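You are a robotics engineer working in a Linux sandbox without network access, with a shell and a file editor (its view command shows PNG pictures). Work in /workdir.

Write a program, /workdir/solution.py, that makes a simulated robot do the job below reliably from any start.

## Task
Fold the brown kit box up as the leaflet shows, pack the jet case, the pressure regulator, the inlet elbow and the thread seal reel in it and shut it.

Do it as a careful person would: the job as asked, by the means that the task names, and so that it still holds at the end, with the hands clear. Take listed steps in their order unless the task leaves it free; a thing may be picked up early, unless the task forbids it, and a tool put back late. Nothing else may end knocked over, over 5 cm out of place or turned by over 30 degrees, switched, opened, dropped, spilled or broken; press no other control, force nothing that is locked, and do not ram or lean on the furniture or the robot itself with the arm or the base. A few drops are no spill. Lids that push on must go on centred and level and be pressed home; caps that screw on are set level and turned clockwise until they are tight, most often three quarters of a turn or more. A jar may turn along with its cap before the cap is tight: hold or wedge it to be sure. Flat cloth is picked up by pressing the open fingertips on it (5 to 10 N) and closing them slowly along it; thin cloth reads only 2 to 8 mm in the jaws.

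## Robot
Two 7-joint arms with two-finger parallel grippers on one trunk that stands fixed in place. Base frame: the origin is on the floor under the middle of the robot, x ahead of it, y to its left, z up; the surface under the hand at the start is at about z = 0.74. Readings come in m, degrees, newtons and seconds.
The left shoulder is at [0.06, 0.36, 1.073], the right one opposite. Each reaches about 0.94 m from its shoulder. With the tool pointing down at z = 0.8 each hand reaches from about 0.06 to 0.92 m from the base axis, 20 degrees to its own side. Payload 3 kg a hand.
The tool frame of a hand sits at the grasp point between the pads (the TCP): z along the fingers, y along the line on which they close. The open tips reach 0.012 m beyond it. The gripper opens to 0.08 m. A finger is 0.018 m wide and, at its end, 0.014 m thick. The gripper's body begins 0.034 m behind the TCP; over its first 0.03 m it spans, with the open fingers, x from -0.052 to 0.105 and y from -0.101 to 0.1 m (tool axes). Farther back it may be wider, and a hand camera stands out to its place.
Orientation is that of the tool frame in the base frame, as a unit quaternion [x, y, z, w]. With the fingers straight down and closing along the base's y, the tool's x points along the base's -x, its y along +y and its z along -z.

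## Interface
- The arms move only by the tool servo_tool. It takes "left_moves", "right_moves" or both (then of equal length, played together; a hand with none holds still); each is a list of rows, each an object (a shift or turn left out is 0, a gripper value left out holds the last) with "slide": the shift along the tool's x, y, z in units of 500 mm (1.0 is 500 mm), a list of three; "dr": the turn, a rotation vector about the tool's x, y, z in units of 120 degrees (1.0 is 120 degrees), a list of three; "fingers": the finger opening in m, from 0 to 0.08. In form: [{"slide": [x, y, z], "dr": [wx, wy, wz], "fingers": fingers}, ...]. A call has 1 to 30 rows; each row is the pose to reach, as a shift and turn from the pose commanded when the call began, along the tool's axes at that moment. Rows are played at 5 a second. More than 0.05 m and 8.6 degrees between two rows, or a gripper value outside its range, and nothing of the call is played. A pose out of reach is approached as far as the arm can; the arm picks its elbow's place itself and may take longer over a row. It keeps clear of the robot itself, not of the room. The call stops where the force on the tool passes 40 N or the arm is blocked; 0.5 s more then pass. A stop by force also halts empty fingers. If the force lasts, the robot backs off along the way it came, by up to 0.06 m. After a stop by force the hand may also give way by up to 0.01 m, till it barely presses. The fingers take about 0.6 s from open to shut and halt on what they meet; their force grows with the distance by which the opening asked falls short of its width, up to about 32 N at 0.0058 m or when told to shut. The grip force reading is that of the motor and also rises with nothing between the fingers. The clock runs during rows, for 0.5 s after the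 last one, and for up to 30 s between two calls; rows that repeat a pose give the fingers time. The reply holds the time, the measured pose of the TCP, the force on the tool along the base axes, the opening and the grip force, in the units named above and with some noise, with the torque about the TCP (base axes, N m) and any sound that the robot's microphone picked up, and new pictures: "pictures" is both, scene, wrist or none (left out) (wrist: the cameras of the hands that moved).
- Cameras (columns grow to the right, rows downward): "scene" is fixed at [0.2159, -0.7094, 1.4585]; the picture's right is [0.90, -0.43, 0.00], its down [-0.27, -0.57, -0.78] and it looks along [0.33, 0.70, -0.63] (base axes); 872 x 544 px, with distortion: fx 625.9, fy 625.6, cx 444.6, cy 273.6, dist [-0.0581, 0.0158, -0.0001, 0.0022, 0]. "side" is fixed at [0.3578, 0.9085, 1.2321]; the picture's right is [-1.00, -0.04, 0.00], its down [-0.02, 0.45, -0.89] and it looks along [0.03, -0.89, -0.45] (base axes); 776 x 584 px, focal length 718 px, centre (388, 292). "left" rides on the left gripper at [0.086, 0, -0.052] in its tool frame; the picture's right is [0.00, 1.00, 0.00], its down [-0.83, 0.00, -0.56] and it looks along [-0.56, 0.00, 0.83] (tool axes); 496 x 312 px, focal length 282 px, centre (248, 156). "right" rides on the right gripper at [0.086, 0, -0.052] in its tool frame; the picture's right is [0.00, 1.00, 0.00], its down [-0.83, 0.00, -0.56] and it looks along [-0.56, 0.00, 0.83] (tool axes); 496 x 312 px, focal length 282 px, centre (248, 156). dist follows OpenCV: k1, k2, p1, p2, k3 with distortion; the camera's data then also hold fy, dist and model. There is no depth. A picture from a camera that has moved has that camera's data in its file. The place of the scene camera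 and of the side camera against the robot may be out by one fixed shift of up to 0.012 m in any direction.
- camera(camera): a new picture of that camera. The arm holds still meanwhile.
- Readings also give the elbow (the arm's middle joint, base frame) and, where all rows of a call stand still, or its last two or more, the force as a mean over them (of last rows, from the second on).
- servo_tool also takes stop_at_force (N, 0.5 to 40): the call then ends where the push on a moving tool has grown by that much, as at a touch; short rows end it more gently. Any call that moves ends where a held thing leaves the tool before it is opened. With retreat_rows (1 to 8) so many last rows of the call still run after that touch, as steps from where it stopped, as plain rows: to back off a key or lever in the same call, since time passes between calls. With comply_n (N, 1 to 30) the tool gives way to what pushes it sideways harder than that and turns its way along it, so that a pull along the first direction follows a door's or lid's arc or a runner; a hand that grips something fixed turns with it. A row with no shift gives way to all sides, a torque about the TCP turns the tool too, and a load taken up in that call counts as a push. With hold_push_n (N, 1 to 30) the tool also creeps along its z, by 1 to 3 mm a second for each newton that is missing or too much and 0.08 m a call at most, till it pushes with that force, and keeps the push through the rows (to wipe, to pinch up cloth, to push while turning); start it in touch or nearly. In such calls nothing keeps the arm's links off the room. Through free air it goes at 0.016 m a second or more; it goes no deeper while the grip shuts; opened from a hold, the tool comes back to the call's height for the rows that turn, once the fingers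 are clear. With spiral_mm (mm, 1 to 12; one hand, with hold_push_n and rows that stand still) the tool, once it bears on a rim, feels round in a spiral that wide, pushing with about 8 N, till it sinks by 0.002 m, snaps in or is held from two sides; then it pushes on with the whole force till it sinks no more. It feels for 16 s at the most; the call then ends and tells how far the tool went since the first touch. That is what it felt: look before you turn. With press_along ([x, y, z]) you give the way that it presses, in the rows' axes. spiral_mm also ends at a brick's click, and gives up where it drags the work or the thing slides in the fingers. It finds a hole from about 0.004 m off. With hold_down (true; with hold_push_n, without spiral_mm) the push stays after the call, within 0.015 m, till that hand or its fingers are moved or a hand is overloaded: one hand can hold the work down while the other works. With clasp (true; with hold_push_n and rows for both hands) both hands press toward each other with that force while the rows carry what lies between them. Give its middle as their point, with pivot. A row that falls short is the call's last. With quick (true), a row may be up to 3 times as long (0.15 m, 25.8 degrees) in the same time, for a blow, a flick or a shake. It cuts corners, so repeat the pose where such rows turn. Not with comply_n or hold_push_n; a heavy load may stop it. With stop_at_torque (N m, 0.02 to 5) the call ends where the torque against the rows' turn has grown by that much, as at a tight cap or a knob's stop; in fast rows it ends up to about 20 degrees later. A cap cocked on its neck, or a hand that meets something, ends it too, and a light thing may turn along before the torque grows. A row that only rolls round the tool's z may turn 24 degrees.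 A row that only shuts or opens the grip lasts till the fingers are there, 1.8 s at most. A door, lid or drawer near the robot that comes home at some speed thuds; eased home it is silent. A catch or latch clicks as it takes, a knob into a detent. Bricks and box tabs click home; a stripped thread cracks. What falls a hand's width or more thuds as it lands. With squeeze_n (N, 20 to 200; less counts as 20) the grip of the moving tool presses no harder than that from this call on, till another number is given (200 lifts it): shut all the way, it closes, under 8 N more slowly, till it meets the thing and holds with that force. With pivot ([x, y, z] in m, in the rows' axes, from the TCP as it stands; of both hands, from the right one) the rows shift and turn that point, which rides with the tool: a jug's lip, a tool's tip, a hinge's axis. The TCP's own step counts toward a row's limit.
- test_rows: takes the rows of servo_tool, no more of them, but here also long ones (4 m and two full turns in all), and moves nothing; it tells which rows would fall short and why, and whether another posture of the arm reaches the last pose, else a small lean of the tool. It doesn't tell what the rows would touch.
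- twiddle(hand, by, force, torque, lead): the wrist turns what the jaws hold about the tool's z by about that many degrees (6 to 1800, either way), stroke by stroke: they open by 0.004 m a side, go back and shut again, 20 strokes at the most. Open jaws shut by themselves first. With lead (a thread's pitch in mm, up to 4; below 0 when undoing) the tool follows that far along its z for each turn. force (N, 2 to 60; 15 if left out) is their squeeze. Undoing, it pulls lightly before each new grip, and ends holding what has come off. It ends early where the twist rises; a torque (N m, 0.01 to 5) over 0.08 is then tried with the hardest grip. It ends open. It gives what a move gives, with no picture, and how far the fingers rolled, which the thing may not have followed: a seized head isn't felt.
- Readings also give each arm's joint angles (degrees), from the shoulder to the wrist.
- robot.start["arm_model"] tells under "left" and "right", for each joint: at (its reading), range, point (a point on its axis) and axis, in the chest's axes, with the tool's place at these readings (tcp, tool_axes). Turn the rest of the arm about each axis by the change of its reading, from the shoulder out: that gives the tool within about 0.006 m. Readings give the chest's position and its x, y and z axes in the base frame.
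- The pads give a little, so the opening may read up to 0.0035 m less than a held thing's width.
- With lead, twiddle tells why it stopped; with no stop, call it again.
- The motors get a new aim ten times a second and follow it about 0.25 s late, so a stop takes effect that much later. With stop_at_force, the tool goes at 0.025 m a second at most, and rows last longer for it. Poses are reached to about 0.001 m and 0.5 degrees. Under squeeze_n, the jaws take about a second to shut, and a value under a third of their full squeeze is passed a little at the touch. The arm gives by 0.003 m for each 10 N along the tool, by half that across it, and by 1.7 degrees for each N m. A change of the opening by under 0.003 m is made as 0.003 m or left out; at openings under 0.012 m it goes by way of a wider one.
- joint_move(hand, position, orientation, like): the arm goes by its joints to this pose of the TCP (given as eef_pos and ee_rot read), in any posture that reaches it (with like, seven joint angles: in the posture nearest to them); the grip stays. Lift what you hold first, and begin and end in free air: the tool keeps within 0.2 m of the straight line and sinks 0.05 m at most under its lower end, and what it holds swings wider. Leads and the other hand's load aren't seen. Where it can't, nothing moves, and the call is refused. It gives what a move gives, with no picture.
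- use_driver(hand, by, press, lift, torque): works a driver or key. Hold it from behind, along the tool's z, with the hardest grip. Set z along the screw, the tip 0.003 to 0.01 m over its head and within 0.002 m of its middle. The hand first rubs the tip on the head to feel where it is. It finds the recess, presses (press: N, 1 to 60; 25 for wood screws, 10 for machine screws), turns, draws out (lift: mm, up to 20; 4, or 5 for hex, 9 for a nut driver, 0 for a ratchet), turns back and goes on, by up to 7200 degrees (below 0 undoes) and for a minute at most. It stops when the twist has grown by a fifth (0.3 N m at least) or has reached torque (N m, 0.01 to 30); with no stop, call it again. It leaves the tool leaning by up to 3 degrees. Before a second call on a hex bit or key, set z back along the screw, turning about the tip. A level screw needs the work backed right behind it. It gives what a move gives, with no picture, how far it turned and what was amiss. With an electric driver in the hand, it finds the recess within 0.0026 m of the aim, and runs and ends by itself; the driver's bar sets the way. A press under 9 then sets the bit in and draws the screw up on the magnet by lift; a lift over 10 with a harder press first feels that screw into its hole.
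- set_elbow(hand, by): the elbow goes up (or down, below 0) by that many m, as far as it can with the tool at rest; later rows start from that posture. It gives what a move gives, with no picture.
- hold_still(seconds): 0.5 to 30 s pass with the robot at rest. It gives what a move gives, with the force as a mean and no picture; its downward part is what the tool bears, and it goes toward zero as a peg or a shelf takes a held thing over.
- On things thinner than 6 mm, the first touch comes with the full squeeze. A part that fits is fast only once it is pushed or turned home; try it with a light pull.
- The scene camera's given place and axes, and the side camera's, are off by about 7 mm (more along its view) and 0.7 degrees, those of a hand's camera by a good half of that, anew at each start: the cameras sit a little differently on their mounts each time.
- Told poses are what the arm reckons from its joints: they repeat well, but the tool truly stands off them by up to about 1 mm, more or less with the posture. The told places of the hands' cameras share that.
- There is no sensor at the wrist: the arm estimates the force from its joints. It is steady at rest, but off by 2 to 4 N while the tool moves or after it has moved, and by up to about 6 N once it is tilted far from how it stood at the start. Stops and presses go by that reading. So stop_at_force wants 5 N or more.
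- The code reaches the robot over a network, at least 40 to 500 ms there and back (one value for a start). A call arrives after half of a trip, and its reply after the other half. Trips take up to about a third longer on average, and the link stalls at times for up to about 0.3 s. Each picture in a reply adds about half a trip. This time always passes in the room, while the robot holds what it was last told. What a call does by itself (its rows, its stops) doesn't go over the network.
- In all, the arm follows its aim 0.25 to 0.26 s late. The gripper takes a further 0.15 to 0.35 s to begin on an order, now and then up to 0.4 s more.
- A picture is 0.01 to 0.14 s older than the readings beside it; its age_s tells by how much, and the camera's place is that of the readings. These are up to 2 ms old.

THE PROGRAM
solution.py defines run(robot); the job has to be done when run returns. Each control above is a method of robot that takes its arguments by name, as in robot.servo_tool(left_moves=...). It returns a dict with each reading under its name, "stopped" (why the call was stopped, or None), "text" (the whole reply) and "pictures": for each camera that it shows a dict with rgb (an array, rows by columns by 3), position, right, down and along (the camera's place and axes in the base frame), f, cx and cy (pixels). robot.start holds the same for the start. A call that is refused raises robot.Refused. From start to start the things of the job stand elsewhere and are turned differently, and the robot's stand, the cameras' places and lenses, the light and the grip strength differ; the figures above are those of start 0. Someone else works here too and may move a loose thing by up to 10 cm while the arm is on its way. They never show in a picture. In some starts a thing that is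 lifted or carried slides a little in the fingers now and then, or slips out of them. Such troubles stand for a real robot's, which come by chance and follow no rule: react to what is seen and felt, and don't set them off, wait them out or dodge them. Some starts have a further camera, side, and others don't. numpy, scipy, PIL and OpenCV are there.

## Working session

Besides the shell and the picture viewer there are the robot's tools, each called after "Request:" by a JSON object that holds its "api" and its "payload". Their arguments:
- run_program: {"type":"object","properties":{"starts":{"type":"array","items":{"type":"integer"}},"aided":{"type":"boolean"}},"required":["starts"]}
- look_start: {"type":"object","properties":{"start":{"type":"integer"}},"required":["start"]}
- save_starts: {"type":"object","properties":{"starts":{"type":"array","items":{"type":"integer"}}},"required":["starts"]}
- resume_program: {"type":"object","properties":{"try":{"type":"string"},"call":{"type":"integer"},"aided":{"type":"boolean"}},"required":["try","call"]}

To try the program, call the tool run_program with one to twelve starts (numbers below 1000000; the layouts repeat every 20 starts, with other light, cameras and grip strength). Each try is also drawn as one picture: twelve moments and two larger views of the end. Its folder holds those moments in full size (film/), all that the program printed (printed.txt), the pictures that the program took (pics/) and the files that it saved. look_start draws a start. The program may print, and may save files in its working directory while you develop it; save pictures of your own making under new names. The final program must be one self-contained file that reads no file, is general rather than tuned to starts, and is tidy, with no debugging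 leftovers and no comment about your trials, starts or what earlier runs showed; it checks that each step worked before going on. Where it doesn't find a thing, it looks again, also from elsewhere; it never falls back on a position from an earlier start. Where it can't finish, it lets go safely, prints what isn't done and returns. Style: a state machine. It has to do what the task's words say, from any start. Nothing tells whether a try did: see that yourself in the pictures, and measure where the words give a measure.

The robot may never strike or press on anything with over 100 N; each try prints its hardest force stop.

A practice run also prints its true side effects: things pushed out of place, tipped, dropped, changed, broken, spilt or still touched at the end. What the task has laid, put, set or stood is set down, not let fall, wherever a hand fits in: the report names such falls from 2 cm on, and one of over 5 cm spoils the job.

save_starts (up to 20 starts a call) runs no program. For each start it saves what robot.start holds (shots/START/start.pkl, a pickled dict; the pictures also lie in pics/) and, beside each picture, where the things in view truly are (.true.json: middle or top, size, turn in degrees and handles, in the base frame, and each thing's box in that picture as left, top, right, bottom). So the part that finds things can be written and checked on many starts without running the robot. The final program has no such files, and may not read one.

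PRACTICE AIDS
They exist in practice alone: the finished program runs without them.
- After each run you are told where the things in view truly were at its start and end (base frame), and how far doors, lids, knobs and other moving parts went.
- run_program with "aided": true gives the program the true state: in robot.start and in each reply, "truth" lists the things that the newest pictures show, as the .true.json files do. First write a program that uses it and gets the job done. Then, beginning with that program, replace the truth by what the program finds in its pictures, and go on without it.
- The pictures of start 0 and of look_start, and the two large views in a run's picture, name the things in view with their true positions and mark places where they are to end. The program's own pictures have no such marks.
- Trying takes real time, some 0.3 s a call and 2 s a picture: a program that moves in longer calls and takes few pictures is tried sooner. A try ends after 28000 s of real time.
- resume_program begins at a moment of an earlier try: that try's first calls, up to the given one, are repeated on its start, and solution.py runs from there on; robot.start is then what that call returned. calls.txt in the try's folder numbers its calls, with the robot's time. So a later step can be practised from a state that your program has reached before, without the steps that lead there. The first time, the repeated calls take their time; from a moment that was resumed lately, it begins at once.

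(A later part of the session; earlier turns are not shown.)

```bash
cd /workdir && cat p5_arms.py
```

```text
# ---------------------------------------------------------------- the arms

SIDE = {'left': 1, 'right': -1}
DOWN = upright(-X)
FAST = 0.045                    # metres per row in free air
OPEN = 0.08
SHOULDER = {hand: vec(0.06, 0.36 * side, 0) for hand, side in SIDE.items()}


class Pose(NamedTuple):
    place: np.ndarray           # of the TCP
    axes: np.ndarray
    opening: float = None       # None leaves the fingers as they are
    step: float = FAST          # metres per row on the way there

    def shifted(self, by, step=FAST):
        return Pose(self.place + by, self.axes, None, step)


def lean_and_yaw(axes, hand):
    """Split tool axes into a lean (rotation vector) and a yaw within that wrist's range, in radians."""
    swing = np.cross(-Z, axes[:, 2])
    lean = swing * np.arccos(np.clip(-axes[2, 2], -1, 1)) / (np.linalg.norm(swing) + 1e-12)
    level = cv2.Rodrigues(-lean)[0] @ axes
    inward = wrap(SIDE[hand] * np.degrees(np.arctan2(-level[1, 0], -level[0, 0])) + 35) - 35
    return vec(*lean[:2], np.radians(SIDE[hand] * inward))


def between(start, end, share, hand):
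    turn = (1 - share) * lean_and_yaw(start.axes, hand) + share * lean_and_yaw(end.axes, hand)
    axes = cv2.Rodrigues(turn * (1, 1, 0))[0] @ cv2.Rodrigues(turn * Z)[0] @ DOWN
    return Pose(start.place + (end.place - start.place) * share, axes, end.opening)


def rows_needed(start, end, hand):
    turn = np.degrees(lean_and_yaw(end.axes, hand) - lean_and_yaw(start.axes, hand))
    shift = np.linalg.norm(end.place - start.place)
    return int(np.ceil(max(shift / end.step, (np.linalg.norm(turn[:2]) + abs(turn[2])) / 8.3, 1) - 1e-6))


class Arms:
    """Plays paths of poses and keeps track of what each hand was last told."""

    def __init__(self, robot):
        self.robot, self.reply = robot, robot.start
        self.aim = {hand: self.measured(hand) for hand in HANDS}
        self.clicks = 0

    def measured(self, hand):
        return Pose(vec(*self.reply[f'{hand}_eef_pos']), Rotation.from_quat(self.reply[f'{hand}_ee_rot']).as_matrix())

    def width(self, hand):
        return self.reply[f'{hand}_gripper_width']

    def force(self, hand):
        return vec(*self.reply[f'{hand}_force'])

    def take(self, reply):
        self.reply = reply
        self.clicks += sum(line.count('click') for line in reply['text'].splitlines() if line.startswith('heard'))

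    def wait(self, seconds):
        self.take(self.robot.hold_still(seconds=seconds))

    def picture(self, hand):
        return self.robot.camera(camera=hand)['pictures'][hand]

    def play(self, paths, touch=None):
        """Move the hands together through equally many poses each.

        With touch (N) the move ends where the push has grown by that much; returns whether it did."""
        rows = {hand: [] for hand in paths}
        for legs in zip(*[zip([self.aim[hand], *path], path) for hand, path in paths.items()]):
            count = max(rows_needed(*leg, hand) for hand, leg in zip(paths, legs))
            for hand, leg in zip(paths, legs):
                rows[hand] += [between(*leg, k / count, hand) for k in range(1, count + 1)]
        while any(rows.values()):
            count = min(self.rows_in_a_call(hand, poses) for hand, poses in rows.items())
            earlier = dict(self.aim)
            hitch = self.send({hand: poses[:count] for hand, poses in rows.items()}, touch)
            if not hitch:
                rows = {hand: poses[count:] for hand, poses in rows.items()}
                continue
            if touch and 'as was asked' in hitch:
                return True
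            row = min(count, max(map(int, re.findall(r'\d+', hitch.split('(')[0])), default=count))
            if 'left the tool' in hitch:
                # Card that slides off the fingers ends the call and lets the other hand's push go: take both up again.
                for hand in set(HANDS) - set(paths):
                    self.move(hand, earlier[hand]._replace(step=0.002))
                return self.play({hand: poses[row - 1:] for hand, poses in rows.items()}, touch)
            lack = re.search(r'short by ([\d.]+) m and ([\d.]+) degrees', hitch)
            if lack and float(lack[1]) < 0.008 and float(lack[2]) < 7:
                return self.play({hand: poses[row:] for hand, poses in rows.items()}, touch)
            raise Trouble(hitch)
        return False

    def rows_in_a_call(self, hand, poses):
        too_far = [np.linalg.norm(turn_between(self.aim[hand].axes, pose.axes)) > 115 for pose in poses[:30]]
        return too_far.index(True) if any(too_far) else len(too_far)

    def send(self, rows, touch):
        """Play one call.  Returns why it ended early, or None."""
        request = {'stop_at_force': touch} if touch else {}
        for hand, poses in rows.items():
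            start = self.aim[hand]
            request[f'{hand}_moves'] = [
                {'slide': ((pose.place - start.place) @ start.axes / 0.5).tolist(),
                 'dr': (turn_between(start.axes, pose.axes) / 120).tolist(),
                 **({} if pose.opening is None else {'fingers': float(pose.opening)})} for pose in poses]
        self.take(self.robot.servo_tool(**request))
        if self.reply['stopped']:
            self.aim = {hand: self.measured(hand) for hand in HANDS}
            return self.reply['stopped']
        short = next((line for line in self.reply['text'].splitlines() if 'out of reach' in line), None)
        for hand, poses in rows.items():
            self.aim[hand] = self.measured(hand) if short else poses[-1]._replace(opening=None)
        return short

    def move(self, hand, *poses, touch=None):
        return self.play({hand: poses}, touch)

    def grip(self, hand, opening):
        self.move(hand, self.aim[hand]._replace(opening=opening))

    def rise(self, hand, by):
        self.move(hand, self.aim[hand].shifted(Z * by))

    def travel(self, goals, height):
        """Back out along the fingers, go across with the TCP at least height above the table, and down to each hand's goal."""
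        paths = {}
        for hand, goal in goals.items():
            start = self.aim[hand]
            level = TABLE + height
            paths[hand] = [start.shifted(start.axes[:, 2] / start.axes[2, 2] * max(0, level - start.place[2])),
                           goal._replace(place=goal.place + Z * max(0, level - goal.place[2]), step=FAST), goal]
        self.play(paths)
        for hand in goals:
            self.raise_elbow(hand)

    def raise_elbow(self, hand):
        """An elbow that has swung sideways brings the forearms together: put it back on top."""
        place, axes = self.aim[hand][:2]
        sideways = unit(np.cross(Z, place - 0.2 * axes[:, 2] - SHOULDER[hand]))
        if abs(sideways @ (self.reply[f'{hand}_elbow'] - SHOULDER[hand])) > 0.08:
            self.take(self.robot.set_elbow(hand=hand, by=0.3))

    def mend_posture(self, hand):
        """Bring an arm whose elbow has wandered back to its easy posture, with the tool where it is."""
        if abs(self.reply[f'{hand}_joint angles'][2]) > 25:
            place, axes = self.aim[hand][:2]
            try:
                self.take(self.robot.joint_move(hand=hand, position=place.tolist(), like=[8, 0, 4, 130, 0, 50, 10],
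                                                orientation=Rotation.from_matrix(axes).as_quat().tolist()))
            except self.robot.Refused:
                return
            self.aim[hand] = self.measured(hand)
```

```bash
cd /workdir && sed -n 1,360p p6_job.py
```

```text
# ---------------------------------------------------------------- the job

POSE = {'x': 0.01, 'y': 0.01, 'yaw': 3}                 # how far a loose box may be from where it was
FROM_BACK = rot(X, -40) @ upright(-Y)                   # a hand that holds down and leans out of the way
FROM_FRONT = rot(X, 40) @ upright(Y)
ON_WALL = rot(X, 38) @ upright(-Y)
WALL_TOP = vec(0, -0.076, 0.053)
LID = FLAP_Y - LID_Y
FLAP = FLAP_EDGE - FLAP_Y
WING = 0.0425
STRIP = [{'front': float(front), 'top': min(bend, 90.0), 'inner': max(bend - 90.0, 0.0)}
         for front in range(0, 91, 6) for bend in range(0, 181, 15)]
COVER = [{'back': float(back), 'lid': float(lid)} for back in range(0, 61, 4) for lid in range(-6, 50, 6)]
PART_TIP = 0.008                                        # height of the finger tips over a part's foot


def arc(radius, start, end, spacing=5):
    return [(radius * cos(a), radius * sin(a)) for a in np.linspace(start, end, int(abs(end - start) / spacing) + 2)]


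def on_strip(front, bend, along):
    """How far out from the base and how high a point of the inner wall is."""
    return WALL * cos(front) + along * cos(front + bend), WALL * sin(front) + along * sin(front + bend)


def on_lid(slope, wall, along, out=0.0):
    """A point of the lid, given the slope of the lid and of the back wall."""
    return vec(0, BASE_Y + 0.051 * cos(wall) + along * cos(slope) - out * sin(slope),
               0.001 + 0.051 * sin(wall) + along * sin(slope) + out * cos(slope))


def tray_way(start, end):
    """How the front hand follows the wall top while the tray tips about the back wall's crease."""
    pivot = vec(0, BASE_Y, 0)
    return [(pivot + rot(X, -angle) @ (WALL_TOP - pivot), ON_WALL) for angle in np.linspace(start, end, 6)]


def flap_way(slope):
    """How the back hand presses a raised lid and then its flap flat, with the fingers clear of the flap's edge."""
    stages = [(s, s + 55) for s in np.linspace(slope, 0, 5)] + [(0, flap) for flap in (45, 35, 25, 15)]
    return [(on_lid(s, s, LID) + 0.032 * vec(0, cos(flap), sin(flap)), rot(X, -np.clip(78 - flap, 0, 40)) @ upright(-Y))
            for s, flap in stages]


class Skills:
    """What the states are made of: looking, holding down, folding and carrying."""

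    def __init__(self, robot):
        self.arms = Arms(robot)
        self.mounts = {hand: np.zeros(6) for hand in HANDS}
        self.box = self.site = None
        self.parts = {}             # name: (place, turn)
        self.packed = []
        self.holding = {}           # hand: the point of the box that it presses down
        self.scans = ()             # the creases that the present step may leave at any angle

    @property
    def front(self):
        return 'right' if self.box.flip > 0 else 'left'

    @property
    def back(self):
        return 'left' if self.box.flip > 0 else 'right'

    def own_end(self, hand):
        return Y if hand == self.back else -Y

    def at(self, point, axes, offset=(0, 0, TIP), opening=None, step=FAST):
        """The pose that puts the tool's point offset on a point of the box frame."""
        return Pose(self.box.world(vec(*point) - axes @ vec(*offset)),
                    self.box.axes() @ axes @ np.diag([1, self.box.flip, 1]), opening, step)

    def travel(self, goals):
        for hand in goals:
            self.holding.pop(hand, None)
        self.arms.travel(goals, max(0.10, self.box.height() + 0.05) if self.box else 0.15)

    def rest(self, *hands):
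        """Take hands out of each other's way."""
        self.travel({hand: Pose(vec(0.48, 0.42 * SIDE[hand], TABLE + 0.3), DOWN) for hand in hands})
        for hand in hands:
            self.arms.mend_posture(hand)

    # looking

    def look(self, hand):
        return View(self.arms.picture(hand), hand, self.mounts, self.arms.width(hand))

    def overview(self, spread=0.3):
        views = []
        for lean, x, z in ((30, 0.50, 1.17), (8, 0.52, 1.15)):
            self.travel({hand: Pose(vec(x, spread * SIDE[hand], z), rot(Y, lean) @ DOWN, 0.0) for hand in HANDS})
            views += [self.look(hand) for hand in HANDS]
        return views

    def track(self, views, *scans):
        """Bring the model up to date.  Each scan lists the angles at which some creases may be."""
        scanned = {name for candidates in scans for name in candidates[0]}
        pose = {key: slack * (0.4 if self.holding else 1) for key, slack in POSE.items()}
        box = fit_box(views, self.box, pose, (0.015, 0.008, 0.004), unknown=scanned)[0]
        for candidates in scans:
            box = likeliest(views, box, candidates)
        creases = {name: 4 for name in PANELS if abs(box.state[name]) > 2 or name in scanned}
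        box, agreeing = fit_box(views, box, {**pose, **creases}, (0.008, 0.004, 0.002))
        if agreeing < 20 or share_of_table(views, box) > 0.06:
            raise Trouble('the box is not where it was')
        self.box = box

    def viewpoint(self, hand, point, axes):
        """A pose over a point of the box frame, kept far enough from the shoulder to be easy for the arm."""
        pose = self.at(point, axes, opening=0.0)
        away = (pose.place - SHOULDER[hand]) * (1, 1, 0)
        return pose._replace(place=pose.place + unit(away) * max(0, 0.37 - np.linalg.norm(away)))

    def inspect(self, *scans):
        """Look at the whole box from both ends."""
        self.scans = scans
        height = max(0.16, self.box.height() + 0.07)
        self.travel({self.front: self.viewpoint(self.front, (-0.02, -0.16, height), rot(Z, 60) @ DOWN),
                     self.back: self.viewpoint(self.back, (-0.02, 0.28, height), rot(Z, -60) @ DOWN)})
        for hand in HANDS:
            self.arms.mend_posture(hand)
        self.track([self.look(hand) for hand in HANDS], *scans)

    def check(self, hand, point, *scans):
        """Look at some creases with one hand, from over a point of the box frame."""
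        self.travel({hand: self.viewpoint(hand, point, upright(self.own_end(hand)))})
        self.track([self.look(hand)], *scans)

    # holding down

    def on_tips(self, point, axes, step):
        """The pose that puts the lower edges of both open finger tips on a point."""
        return self.at(point, axes, (HALF if axes[2, 0] < -0.01 else -HALF, 0, TIP), OPEN, step)

    def hold_down(self, hand, point, axes, way=(), push=24):
        """Press on a point with both finger tips, coming by way of some other (point, axes)."""
        point = vec(*point)
        way = [*way, (point + Z * 0.008, axes)]
        self.travel({hand: self.on_tips(*way[0], FAST).shifted(Z * 0.02)._replace(opening=OPEN)})
        depth = 0.005
        self.arms.move(hand, *[self.on_tips(*place, 0.012) for place in way],
                       *[self.on_tips(point + Z * z, axes, step) for z, step in ((0.002, 0.002), (-0.002, 0.001), (-depth, 0.002))])
        while self.arms.force(hand)[2] < push - 2.5 and depth < 0.013:
            depth += min((push - self.arms.force(hand)[2]) / 3000, 0.004)
            self.arms.move(hand, self.on_tips(point - Z * depth, axes, 0.002))
        if self.arms.force(hand)[2] < push / 2:
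            raise Trouble('the box is not under the hand')
        self.holding[hand] = point

    def hold_tray(self):
        """The front hand presses the front wall down, from wherever the tray has tipped to."""
        if self.front not in self.holding:
            tipped = self.box.state['base']
            self.hold_down(self.front, WALL_TOP, ON_WALL, tray_way(tipped + 6, 3) if tipped > 4 else ())
            self.box = self.box.but({'base': 0.0})

    # folding

    def finger(self, crease, out, camera_side, opening=OPEN):
        """A function that puts the inner edge of the outer finger tip so far out and up from a crease."""
        axes = rot(np.cross(Z, out), np.degrees(0.0025 / opening)) @ upright(camera_side)
        edge = (0, np.sign(axes[:, 1] @ out) * opening / 2, TIP)
        return lambda u, z, step=0.01: self.at(crease + out * u + Z * (z + 0.0005), axes, edge, opening, step)

    def catch_edge(self, hand, finger, u, z, push):
        """Press a finger pad against the edge at u and z with that force.  Returns how far in it was sent."""
        height = z - 0.005 if z > 0.013 else -0.001
        self.travel({hand: finger(u + 0.008, height + 0.013, FAST)})
        self.arms.move(hand, finger(u + 0.008, height + 0.004, 0.005), finger(u + 0.008, height, 0.001),
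                       finger(u + 0.004, height, 0.002))
        outward = unit(finger(1, 0).place - finger(0, 0).place)
        free, overlap = self.arms.force(hand) @ outward, 0.004
        while True:
            self.arms.move(hand, finger(u - overlap, height, 0.002))
            lack = push + free - self.arms.force(hand) @ outward
            if lack < 1.5 or overlap > 0.011:
                return overlap
            overlap += min(lack / 2500, 0.003)

    def raise_edge(self, hand, name, finger, length, viewpoint):
        """Lift a flat panel by the friction of a finger pad on its edge, till it stays off the table."""
        for _ in range(5):
            if self.box.state[name] > 22:
                return
            overlap = self.catch_edge(hand, finger, length, 0, 0.75 / length)
            way = [(length - np.interp(angle, (20, 45), (overlap, 0.005))) * vec(cos(angle), sin(angle))
                   for angle in range(0, 71, 5)]
            self.arms.move(hand, *[finger(*p) for p in way], finger(0.6 * length, length + 0.005),
                           finger(length + 0.007, length + 0.005, FAST))
            self.check(hand, viewpoint, angles(name, 0, 60))
        if self.box.state[name] <= 22:
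            raise Trouble('a panel does not come off the table')

    def stand_up(self, hand, name, finger, length, angle=90):
        """Hook a raised panel by its edge and bring it upright."""
        start = np.clip(self.box.state[name] - 10, 18, 60)
        way = [(u, z - 0.011) for u, z in arc(length, start, angle, 8)]
        self.travel({hand: finger(way[0][0] + 0.01, way[0][1], FAST)})
        self.arms.move(hand, *[finger(*p) for p in way])

    def fold_over(self, hand, finger, length, lowest):
        """Push an upright panel inward and down to that height, from where it springs back to upright."""
        radius = length - 0.012
        self.arms.move(hand, *[finger(u + 0.001, z + 0.002, 0.008) for u, z in arc(radius, 90, 156, 12)])
        for z in np.arange(0.013, 0.002, -0.002):
            self.arms.move(hand, finger(-radius, z, 0.002))
            if (self.arms.measured(hand).place[2] < finger(-radius, lowest).place[2]
                    or np.linalg.norm(self.arms.force(hand)) > 30):
                break
        self.arms.wait(0.5)
        self.arms.move(hand, *[finger(u + 0.002, z + 0.004, 0.015) for u, z in arc(radius + 0.004, 165, 65, 20)],
                       finger(0.025, length + 0.02, FAST))

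    def fold_side(self, s):
        hand, name, length = self.back, ('side', s), SIDE_EDGE - SIDE_X
        viewpoint = (0, 0.2, 0.16)
        ears = [{('ear', s, -1): float(angle), ('ear', s, 1): float(angle)} for angle in range(-48, 1, 4)]
        self.inspect(angles(name, 0, 100), ears)
        if self.box.state[name] > 78:
            return
        self.hold_down(self.front, (-0.02 * s, -0.123, CARD), rot(X, 45) @ upright(Y))
        self.check(hand, viewpoint)
        finger = self.finger(vec(s * SIDE_X, -0.017, 0), s * X, Y)
        self.raise_edge(hand, name, finger, length, viewpoint)
        self.stand_up(hand, name, finger, length)
        self.fold_over(hand, finger, length, 0.0175)
        self.box = self.box.but({name: 88.0, **ears[6]})
        self.check(hand, viewpoint, angles(name, 30, 100), ears)
        if self.box.state[name] < 76:
            raise Trouble('a side does not stay up')

    def fold_ear(self, s, e):
        """Pinch an ear and turn it well past square.  A back ear that stood out would block the back wall."""
        hand = self.front
        peak, seconds = (156, 4.0) if e > 0 else (152, 1.0)

        def pose(angle, opening=0.0):
            along = vec(-s * sin(angle), e * cos(angle), 0)
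            return self.at(vec(s * SIDE_X, e * EAR_Y, 0.033) + 0.05 * along, upright(s * along), opening=opening, step=0.02)

        now = self.box.state['ear', s, e]
        start = np.clip(now, 15, 70)
        self.travel({hand: pose(min(now, 70), 0.07)._replace(axes=pose(start).axes)})
        self.arms.move(hand, pose(start, 0.05))
        self.pinch_card(hand)
        self.arms.move(hand, *[pose(angle) for angle in np.linspace(start, peak, 19)])
        self.arms.wait(seconds)
        self.arms.move(hand, *[pose(angle) for angle in np.linspace(peak - 8, 96, 8)])
        self.arms.grip(hand, 0.03)
        self.box = self.box.but({('ear', s, e): 87.0})

    def on_flap(self, slope, tilt, x, opening=None, out=0.03, stretch=0.0):
        """The pose that pinches the flap, tilted toward the tray, with lid and back wall at that slope."""
        lean = rot(X, tilt)
        return self.at(on_lid(slope, slope, LID + stretch) + lean @ Z * out + X * x, lean @ DOWN, (0, 0, 0), opening, 0.02)

    def pinch_card(self, hand):
        self.arms.grip(hand, 0.0)
        if not 0.001 < self.arms.width(hand) < 0.005:
            raise Trouble('the card is not between the fingers')

    # the parts

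    def note_parts(self, views, grid):
        found = {}
        for view in views:
            for name, sighting in find_parts(view, self.box, self.site, grid).items():
                if name not in found or sighting[0] < found[name][0]:
                    found[name] = sighting
        self.parts.update({name: sighting[1:] for name, sighting in found.items()})
        return found

    def search_parts(self, names, views=()):
        """Look over the whole table, from one place after another, till those parts are found."""
        missing = set(names) - set(self.note_parts(views, TABLE_GRID))
        for spread in (0.3, 0.45, 0.18):
            if missing:
                missing -= set(self.note_parts(self.overview(spread), TABLE_GRID))
        if missing:
            raise Trouble(f'the {" and the ".join(sorted(missing))} cannot be found')

    def choose_grip(self, hand, name):
        """The pose over a part that keeps fingers and hand farthest from everything else."""
        kind, (place, turn) = PARTS[name], self.parts[name]
        standing = [face for slab in self.box.slabs().values() for face in slab]
        to_box = ROOM.distance_to(ROOM.paint(standing))
        others = [other for key, (other, _) in self.parts.items() if key != name]
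        best = None
        for point, direction in kind.grips:
            for yaw in wrap(turn + direction - 90 + vec(0, 180)):
                inward = wrap(SIDE[hand] * yaw + 35) - 35
                axes = rot(Z, yaw) @ DOWN
                centre = vec(*place, TABLE + PART_TIP + TIP) + rot(Z, turn) @ vec(*point, 0)
                fingers = centre + np.outer((1, -1), axes[:, 1]) * (kind.width / 2 + 0.018)
                body = centre + np.array([(x, y, 0) for x, y in HAND_OUTLINE]) @ axes.T
                room = min([np.linalg.norm(finger[:2] - other) - 0.04 for finger in fingers for other in others] + [1])
                cost = (abs(inward + 30) / 180 + (inward > 95) * 5 + (inward < -170) * 5 + 100 * max(0, 0.015 - room)
                        + 150 * max(0, 0.025 - ROOM.read(self.site.to_stand, body).min())
                        + 10 * max(0, 0.02 - ROOM.read(to_box, fingers).min()))
                if best is None or cost < best[0]:
                    best = (cost, Pose(centre, axes))
        return best[1]

    def pick(self, hand, name):
        """Take a part from where it now is.  Returns its place and turn in the tool frame."""
        kind = PARTS[name]
        opening = min(OPEN, kind.width + 0.024)
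        for _ in range(5):
            grip = self.choose_grip(hand, name)
            self.travel({hand: grip.shifted(Z * 0.085)._replace(opening=OPEN)})
            near = Grid(grip.place[:2] - 0.14, grip.place[:2] + 0.14, 0.001)
            if name not in self.note_parts([self.look(hand)], near):
                self.search_parts([name])
                self.rest(*HANDS)
                continue
            earlier, grip = grip, self.choose_grip(hand, name)
            if np.linalg.norm(grip.place - earlier.place) < 0.012:
                break
        else:
            raise Trouble(f'the {name} is not where it was seen')
        self.arms.move(hand, grip.shifted(Z * 0.06)._replace(opening=opening), grip.shifted(Z * 0.02, 0.02))
        if self.arms.move(hand, grip._replace(step=0.005), touch=10):
            raise Trouble(f'a finger met something by the {name}')
        self.arms.grip(hand, 0.0)
        if abs(self.arms.width(hand) - kind.width) > 0.006:
            raise Trouble(f'the {name} is not between the fingers')

    def carry(self, hand, name, *poses):
        self.arms.move(hand, *poses)
        if self.arms.width(hand) < 0.3 * PARTS[name].width:
            raise Trouble(f'the {name} slipped out')

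    def set_down(self, hand, name, pose):
        self.carry(hand, name, pose.shifted(Z * 0.015, 0.02))
        self.arms.move(hand, pose.shifted(Z * 0.0005, 0.003), touch=8)
        self.arms.grip(hand, min(OPEN, self.arms.width(hand) + 0.008))
        self.arms.move(hand, self.arms.aim[hand].shifted(Z * 0.03, 0.015), self.arms.aim[hand].shifted(Z * 0.08))

    def work_zone(self):
        """Distance to what the blank and the fingers will sweep while the box is folded."""
        goal = self.site.work_place(self.box.flip)
        swept = [goal.world(rectangle(-0.175, 0.175, -0.28, 0.38)), self.box.world(rectangle(-0.19, 0, -0.01, 0.06))]
        for share in np.linspace(0, 1, 8):
            swept += footprint(goal.but({key: goal.state[key] + share * (self.box.state[key] - goal.state[key])
                                         for key in POSE}))
        return ROOM.distance_to(ROOM.paint(swept))

    def free_spot(self, name, zone):
        """The nearest place for a part that is out of the way and easy to reach."""
        spots = ROOM.points
        reach = np.linalg.norm(np.abs(spots) - (0.06, 0.36), axis=-1)
        cost = np.linalg.norm(spots - self.parts[name][0], axis=-1)
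        lacks = [3 * (0.06 - zone), 3 * (0.05 - self.site.to_edge), 0.13 - self.site.to_stand, 0.37 - reach,
                 reach - 0.7, 0.15 - np.abs(spots[..., 1]), 10 * (0.02 - self.site.to_edge)]
        lacks += [0.11 - np.linalg.norm(spots - place, axis=-1) for key, (place, _) in self.parts.items() if key != name]
        cost += 30 * sum(np.maximum(lack, 0) for lack in lacks)
        return spots[np.unravel_index(np.argmin(cost), cost.shape)]
```

```bash
cd /workdir && sed -n 361,700p p6_job.py
```

```text
TABLE_GRID = Grid((0.15, -0.85), (0.95, 0.85), 0.002)
HAND_OUTLINE = [(0.105, 0), (-0.052, 0)] + [(x, y) for x in (-0.03, 0.03) for y in (-0.1, -0.05, 0.05, 0.1)]


class Job(Skills):
    """The state machine.  Each state looks first, does what is left of its step and names the next state."""

    def survey(self):
        for spread in (0.3, 0.18, 0.42):
            views = self.overview(spread)
            try:
                self.box = search_box(views, [Box(0, 0, yaw, flip) for flip in (1, -1) for yaw in range(-90, 90, 3)])
                self.track(views)
                break
            except Trouble:
                self.box = None
        else:
            raise Trouble('the blank cannot be found')
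        self.site = Site(views, self.box)
        self.search_parts(PARTS, views)
        return 'calibrate'

    def calibrate(self):
        """Measure how the cameras sit on the hands, from views of the flat blank with the wrists turned."""
        views = []
        for yaw, x, height in ((-90, 0, 0.2), (-90, 0, 0.08), (0, -0.08, 0.2), (60, -0.04, 0.13)):
            self.travel({hand: Pose(self.box.world((x, y, height + TIP)), rot(Z, yaw * SIDE[hand]) @ DOWN, OPEN)
                         for hand, y in ((self.front, -0.14), (self.back, 0.26))})
            views += [self.look(hand) for hand in HANDS]
        box, agreeing = fit_box(views, self.box, POSE, (0.02, 0.012, 0.006, 0.003, 0.002), HANDS)
        if agreeing < 200 or max(share_of_table([view], box) for view in views) > 0.06:
            self.mounts.update({hand: np.zeros(6) for hand in HANDS})
            raise Trouble('the blank has moved')
        self.box = box
        return 'clear'

    def clear(self):
        """Set aside the parts that lie where the box is to be folded."""
        zone = self.work_zone()
        in_the_way = [name for name, (place, _) in self.parts.items() if ROOM.read(zone, place) < 0.042]
        if not in_the_way:
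            return 'near_side'
        name = max(in_the_way, key=lambda key: abs(self.parts[key][0][1]))
        hand = 'left' if self.free_spot(name, zone)[1] > 0 else 'right'
        self.rest(*[other for other in HANDS if other != hand])
        self.pick(hand, name)
        spot, grip = self.free_spot(name, zone), self.arms.aim[hand]
        place, turn = self.parts[name]
        swing = DOWN @ grip.axes.T
        goal = Pose(vec(*spot, grip.place[2]) + swing @ vec(*(grip.place[:2] - place), 0), DOWN)
        self.carry(hand, name, grip.shifted(Z * 0.032, 0.016), goal.shifted(Z * 0.032, 0.03))
        self.set_down(hand, name, goal)
        self.parts[name] = (spot, turn + np.degrees(np.arctan2(swing[1, 0], swing[0, 0])))
        return 'clear'

    def near_side(self):
        self.fold_side(-1)
        return 'shift'

    def shift(self):
        """Slide the blank by its upright side to where both hands can work all round it."""
        self.inspect()
        goal = self.site.work_place(self.box.flip)
        if all(abs(self.box.state[key] - goal.state[key]) < 1.5 * POSE[key] for key in POSE):
            return 'far_side'
        hand, handle = self.back, (-SIDE_X - 0.001, 0.025, 0.025)
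        self.rest(self.front)
        self.travel({hand: self.at(handle, upright(Y), opening=0.05, step=0.02)})
        self.pinch_card(hand)
        self.box = self.box.but({key: goal.state[key] for key in POSE})
        self.arms.move(hand, self.at(handle, upright(Y), step=0.01))
        self.arms.grip(hand, 0.04)
        return 'shift'

    def far_side(self):
        self.fold_side(1)
        return 'ears'

    def ears(self):
        names = [('ear', s, e) for e in (-1, 1) for s in (1, -1)]
        self.inspect(*[angles(name, -48, 95) for name in names])
        left = [name for name in names if self.box.state[name] < 60]
        if left:
            self.hold_down(self.back, (0, 0.265, CARD), FROM_BACK)
            for _, s, e in left:
                self.fold_ear(s, e)
            return 'ears'
        return 'front_wall'

    def front_wall(self):
        """Raise the front wall by the inner wall's edge, pushing so that it creases at the wall top."""
        hand, viewpoint = self.front, (0, -0.2, 0.17)
        finger = self.finger(vec(0, -BASE_Y, 0), -Y, -X)
        self.inspect(STRIP)
        self.hold_down(self.back, (0, 0.122, CARD), FROM_BACK)
        for _ in range(4):
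            self.check(hand, viewpoint, STRIP)
            if self.box.state['front'] > 18 and self.box.state['top'] + self.box.state['inner'] > 28:
                return 'roll_over'
            _, y, z = self.box.spot('inner', 0, FRONT_EDGE)
            self.catch_edge(hand, finger, -y - BASE_Y, z, 8)
            way = arc(0.1, 0, 40) + [on_strip(*p) for p in (
                (25, 45, 0.051), (35, 70, 0.05), (47, 86, 0.049), (58, 88, 0.048))]
            self.arms.move(hand, *[finger(*p) for p in way if p[1] > z - 0.013 or p[0] < 0])
            self.arms.wait(0.5)
            self.arms.move(hand, finger(0.03, 0.09, 0.015), finger(0.08, 0.105, 0.03))
            self.box = self.box.but({'front': 30.0, 'top': 45.0})
        raise Trouble('the front wall does not come up')

    def roll_over(self):
        """One finger stands the front wall up, the other rolls the inner wall over the ears; then the tabs go home."""
        hand, viewpoint = self.front, (0, -0.2, 0.17)

        def astride(y, z, tilt, gap, opening=None, step=0.008):
            return self.at((0, y, z), rot(X, tilt) @ DOWN, (0, -gap / 2, TIP), gap if opening is None else opening, step)

        if self.back not in self.holding:
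            return 'front_wall'
        height = np.clip(self.box.spot('inner', 0, -0.165)[2] - 0.046, 0.022, 0.028)
        self.travel({hand: astride(-0.21, height, 40, 0.06, step=0.03)})
        self.arms.move(hand, *[astride(*p) for p in (
            (-0.15, height, 40, 0.06), (-0.081, 0.028, 40, 0.06), (-0.081, 0.03, 25, 0.052), (-0.081, 0.03, 15, 0.044),
            (-0.081, 0.024, 0, 0.034), (-0.081, 0.018, 0, 0.024), (-0.081, 0.014, 0, 0.024),
            (-0.0835, 0.014, 0, 0.016))])
        self.arms.clicks = 0
        for y, z, tilt, gap in ((-0.0795, 0.014, 0, 0.008), (-0.081, 0.015, -5, 0.008), (-0.083, 0.016, -10, 0.008),
                                (-0.083, 0.011, -10, 0.008)):
            self.arms.move(hand, astride(y, z, tilt, gap, 0.0))
            self.arms.wait(0.5)
            if self.arms.clicks >= 2:
                break
        self.arms.grip(hand, 0.03)
        self.box = self.box.but({'front': 89.0, 'top': 88.0, 'inner': 91.0})
        self.hold_tray()
        self.check(hand, viewpoint, STRIP)
        if self.box.state['front'] < 80:
            raise Trouble('the tabs are not home')
        self.box = self.box.but({'front': 89.0, 'top': 88.0, 'inner': 91.0})
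        return 'back_wall'

    def back_wall(self):
        """Raise the back wall, with the flap as a handle, and let it down again."""
        hand, x = self.back, 0.05
        viewpoint = (0, 0.33, 0.13)
        self.inspect(angles('flap', 0, 70))
        self.hold_down(self.front, (-0.01, 0.155, CARD), FROM_FRONT)
        self.check(hand, viewpoint)
        finger = self.finger(vec(x, FLAP_Y, 0), Y, -X, 0.06)
        self.raise_edge(hand, 'flap', finger, FLAP, viewpoint)
        self.stand_up(hand, 'flap', finger, FLAP)
        self.arms.move(hand, finger(0.001, 0.02), self.on_flap(0, 0, x, 0.03))
        self.pinch_card(hand)
        # Holding the flap open spares the lid's crease, so that it is the back wall's that gives.
        self.arms.move(hand, self.on_flap(0, -22, x))
        self.travel({self.front: self.at((0, -0.12, 0.12), ON_WALL)})
        self.hold_tray()
        way = [self.on_flap(slope, np.interp(slope, (24, 80), (-24, 10)), x, stretch=np.interp(slope, (30, 60), (0.002, 0)))
               for slope in range(8, 89, 8)]
        self.arms.move(hand, *way)
        self.arms.wait(1.0)
        self.arms.move(hand, *way[-2:2:-1])
        self.arms.grip(hand, 0.05)
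        self.box = self.box.but({'back': 30.0, 'flap': 30.0})
        self.check_cover()
        if self.box.state['back'] < 18:
            raise Trouble('the back wall is not creased')
        return 'wings'

    def check_cover(self):
        """Look at back wall, lid and flap from over the lid."""
        self.travel({self.back: self.viewpoint(self.back, (0, 0.28, 0.24), upright(-Y))})
        self.track([self.look(self.back)], COVER, angles('flap', 0, 90))

    def wings(self):
        hand = self.front
        if hand not in self.holding:
            self.inspect(angles('base', 0, 40), angles('back', 0, 50))
        if self.box.state['back'] > 4:
            self.hold_tray()
        self.hold_down(self.back, (0, 0.308, CARD), FROM_BACK, flap_way(self.box.state['back'] + self.box.state['lid']))
        self.box = self.box.but({'back': 0.0, 'lid': 0.0, 'flap': 0.0})
        if hand in self.holding:
            self.arms.move(hand, *[self.on_tips(*place, 0.012) for place in tray_way(0, 34)])
            self.box = self.box.but({'base': 25.0})
        self.check(hand, (0, -0.08, 0.24), angles('base', 0, 40))
        for s in (1, -1):
            name, viewpoint = ('wing', s), (0.04 * s, 0.09, 0.16)
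            finger = self.finger(vec(s * WING_X, 0.208, 0), s * X, -Y)
            self.check(hand, viewpoint, angles(name, 0, 100))
            if self.box.state[name] < 85:
                self.raise_edge(hand, name, finger, WING, viewpoint)
                self.stand_up(hand, name, finger, WING)
                self.fold_over(hand, finger, WING, 0.007)
                self.box = self.box.but({name: 96.0})
                self.check(hand, viewpoint, angles(name, 30, 110))
            if self.box.state[name] < 85:
                raise Trouble('a wing does not stay in')
        return 'flap'

    def flap(self):
        """Crease the flap only so far that it will still press on the front wall from inside."""
        hand = self.back
        if hand not in self.holding:
            self.inspect(angles('base', 0, 40), angles('back', 0, 50))
        self.hold_tray()
        if hand in self.holding:
            self.arms.move(hand, *[self.on_tips(*place, 0.015) for place in flap_way(32)[::-1]])
            self.box = self.box.but({'back': 26.0, 'flap': 15.0})
        self.check_cover()
        slope = self.box.state['back'] + 0.75 * self.box.state['lid']
        if slope < 15:
            raise Trouble('the lid does not rise')
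        tilt = max(-45, self.box.state['back'] + self.box.state['lid'] + self.box.state['flap'] - 90)
        self.travel({hand: self.on_flap(slope, tilt, 0, 0.06, out=0.08)})
        self.arms.move(hand, self.on_flap(slope, tilt, 0))
        self.pinch_card(hand)
        self.arms.move(hand, *[self.on_flap(30, angle, 0, stretch=0.001) for angle in np.linspace(tilt + 10, 45, 8)])
        self.arms.wait(1.0)
        self.arms.move(hand, *[self.on_flap(30, angle, 0) for angle in (30, 15, 0)])
        self.arms.grip(hand, 0.05)
        self.arms.move(hand, self.on_flap(30, 0, 0, out=0.09))
        self.box = self.box.but({'flap': 55.0})
        self.check_cover()
        if self.box.state['flap'] < 42:
            raise Trouble('the flap does not stay in')
        return 'pack'

    def pack(self):
        left = [name for name in PARTS if name not in self.packed]
        if not left:
            return 'shut'
        name, kind = left[0], PARTS[left[0]]
        self.inspect()
        hand = 'left' if self.parts[name][0][1] > self.box.state['y'] else 'right'
        self.rest(*[other for other in HANDS if other != hand])
        self.pick(hand, name)
        grip, place = self.arms.aim[hand], self.parts[name][0]
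        goal = self.at((*kind.slot, CARD + PART_TIP), upright(self.own_end(hand)) if kind.across else DOWN)
        goal = goal.shifted(goal.axes @ grip.axes.T @ vec(*(grip.place[:2] - place), 0))
        over = 0.075 if hand == self.front else self.box.height() + 0.02
        gate = Pose(self.box.world((0, 0.38 if hand == self.back else -0.16, PART_TIP + TIP)), goal.axes)
        self.carry(hand, name, grip.shifted(Z * 0.032, 0.016), gate.shifted(Z * 0.032, 0.03),
                   gate.shifted(Z * over, 0.03), gate.shifted(Z * over), goal.shifted(Z * over, 0.03), goal.shifted(Z * over))
        self.set_down(hand, name, goal)
        self.parts[name] = (self.box.world((*kind.slot, 0))[:2], 0)
        self.packed.append(name)
        return 'pack'

    def shut(self):
        """The back hand swings the lid over; the front hand steadies the tray and tucks the flap in."""
        front, back = self.front, self.back

        def behind(slope, wall, along, lean, step=0.015):
            return self.at(on_lid(slope, wall, along, -0.001), rot(X, -lean) @ upright(Y), (-HALF, 0, TIP), 0.07, step)

        def tuck(y, z, lean=15, step=0.01):
            return self.at((0, y, z), rot(X, lean) @ upright(-Y), (-HALF, 0, TIP), OPEN, step)

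        self.inspect(angles('back', 0, 60))
        self.hold_tray()
        self.travel({back: behind(19, 19, 0.22, 45, 0.03)})
        self.arms.move(back, behind(19, 19, 0.14, 45, 0.02), *[behind(slope, slope, along, 45) for slope, along in (
            (35, 0.135), (50, 0.13), (65, 0.125), (80, 0.115), (88, 0.09), (92, 0.075))],
            *[behind(slope, 90, 0.07, lean) for slope, lean in ((102, 45), (110, 45), (120, 45), (134, 40))])
        self.arms.rise(front, 0.014)
        self.holding.clear()
        self.arms.move(front, tuck(-0.125, 0.08, 30, 0.03), tuck(-0.125, 0.08))
        self.arms.move(back, *[behind(slope, 90, 0.07, lean, 0.006) for slope, lean in ((140, 40), (150, 38), (157, 38))])
        self.arms.move(front, *[tuck(*p) for p in ((-0.10, 0.075), (-0.091, 0.073), (-0.087, 0.068), (-0.082, 0.064),
                                                   (-0.076, 0.0615), (-0.069, 0.061), (-0.063, 0.061))])
        self.arms.play({back: [behind(slope, 90, 0.07, 38, 0.003) for slope in (163, 167)],
                        front: [tuck(-0.065, 0.061), tuck(-0.069, 0.061)]})
        self.arms.move(front, tuck(-0.1, 0.075), tuck(-0.2, 0.12, step=FAST))
        self.arms.move(back, behind(172, 90, 0.07, 25, 0.004), behind(178, 90, 0.07, 15, 0.004))
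        self.arms.move(back, self.arms.aim[back].shifted(Z * 0.02, 0.004))
        self.box = self.box.but({'back': 89.0, 'lid': 90.0, 'flap': 88.0, ('wing', 1): 92.0, ('wing', -1): 92.0})
        return 'verify'

    def verify(self):
        self.inspect(angles('lid', 40, 100))
        if self.box.state['back'] + self.box.state['lid'] < 172:
            raise Trouble('the lid does not stay shut')
        self.rest(*HANDS)
        return None

    def let_go(self):
        """Open whatever the fingers hold and draw both hands up and away."""
        for hand in HANDS:
            self.arms.grip(hand, min(OPEN, self.arms.width(hand) + 0.015))
        self.rest(*HANDS)

    def relocate(self):
        """Find the box again, wherever it has got to."""
        views = self.overview()
        yaw = self.box.state['yaw']
        self.box = search_box(views, [self.box.but({'yaw': yaw + turn}) for turn in range(-45, 46, 3)])
        self.track(views, *self.scans)

    def run(self, state='survey'):
        setbacks = dict.fromkeys(STEPS, 0)
        troubled = False
        while state:
            try:
                if troubled:
                    self.let_go()
                    if self.box:
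                        self.relocate()
                    troubled = False
                state = getattr(self, state)()
            except (Trouble, self.arms.robot.Refused) as trouble:
                print(f'{STEPS[state]}: {trouble}')
                setbacks[state] += 1
                troubled = True
                if setbacks[state] > 4:
                    return self.give_up(state)
        print('The box is folded, packed and shut.')

    def give_up(self, state):
        try:
            self.let_go()
        except (Trouble, self.arms.robot.Refused) as trouble:
            print(f'letting go: {trouble}')
        print('Not done:', ', '.join(list(STEPS.values())[list(STEPS).index(state):]))


STEPS = {'survey': 'finding the things', 'calibrate': 'measuring the blank', 'clear': 'making room',
         'near_side': 'the near side', 'shift': 'placing the blank', 'far_side': 'the far side', 'ears': 'the ears',
         'front_wall': 'the front wall', 'roll_over': 'locking the front wall',
         'back_wall': 'the back wall', 'wings': 'the wings', 'flap': 'the flap',
         'pack': 'packing', 'shut': 'shutting the lid', 'verify': 'checking the lid'}


def run(robot):
    Job(robot).run()
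```

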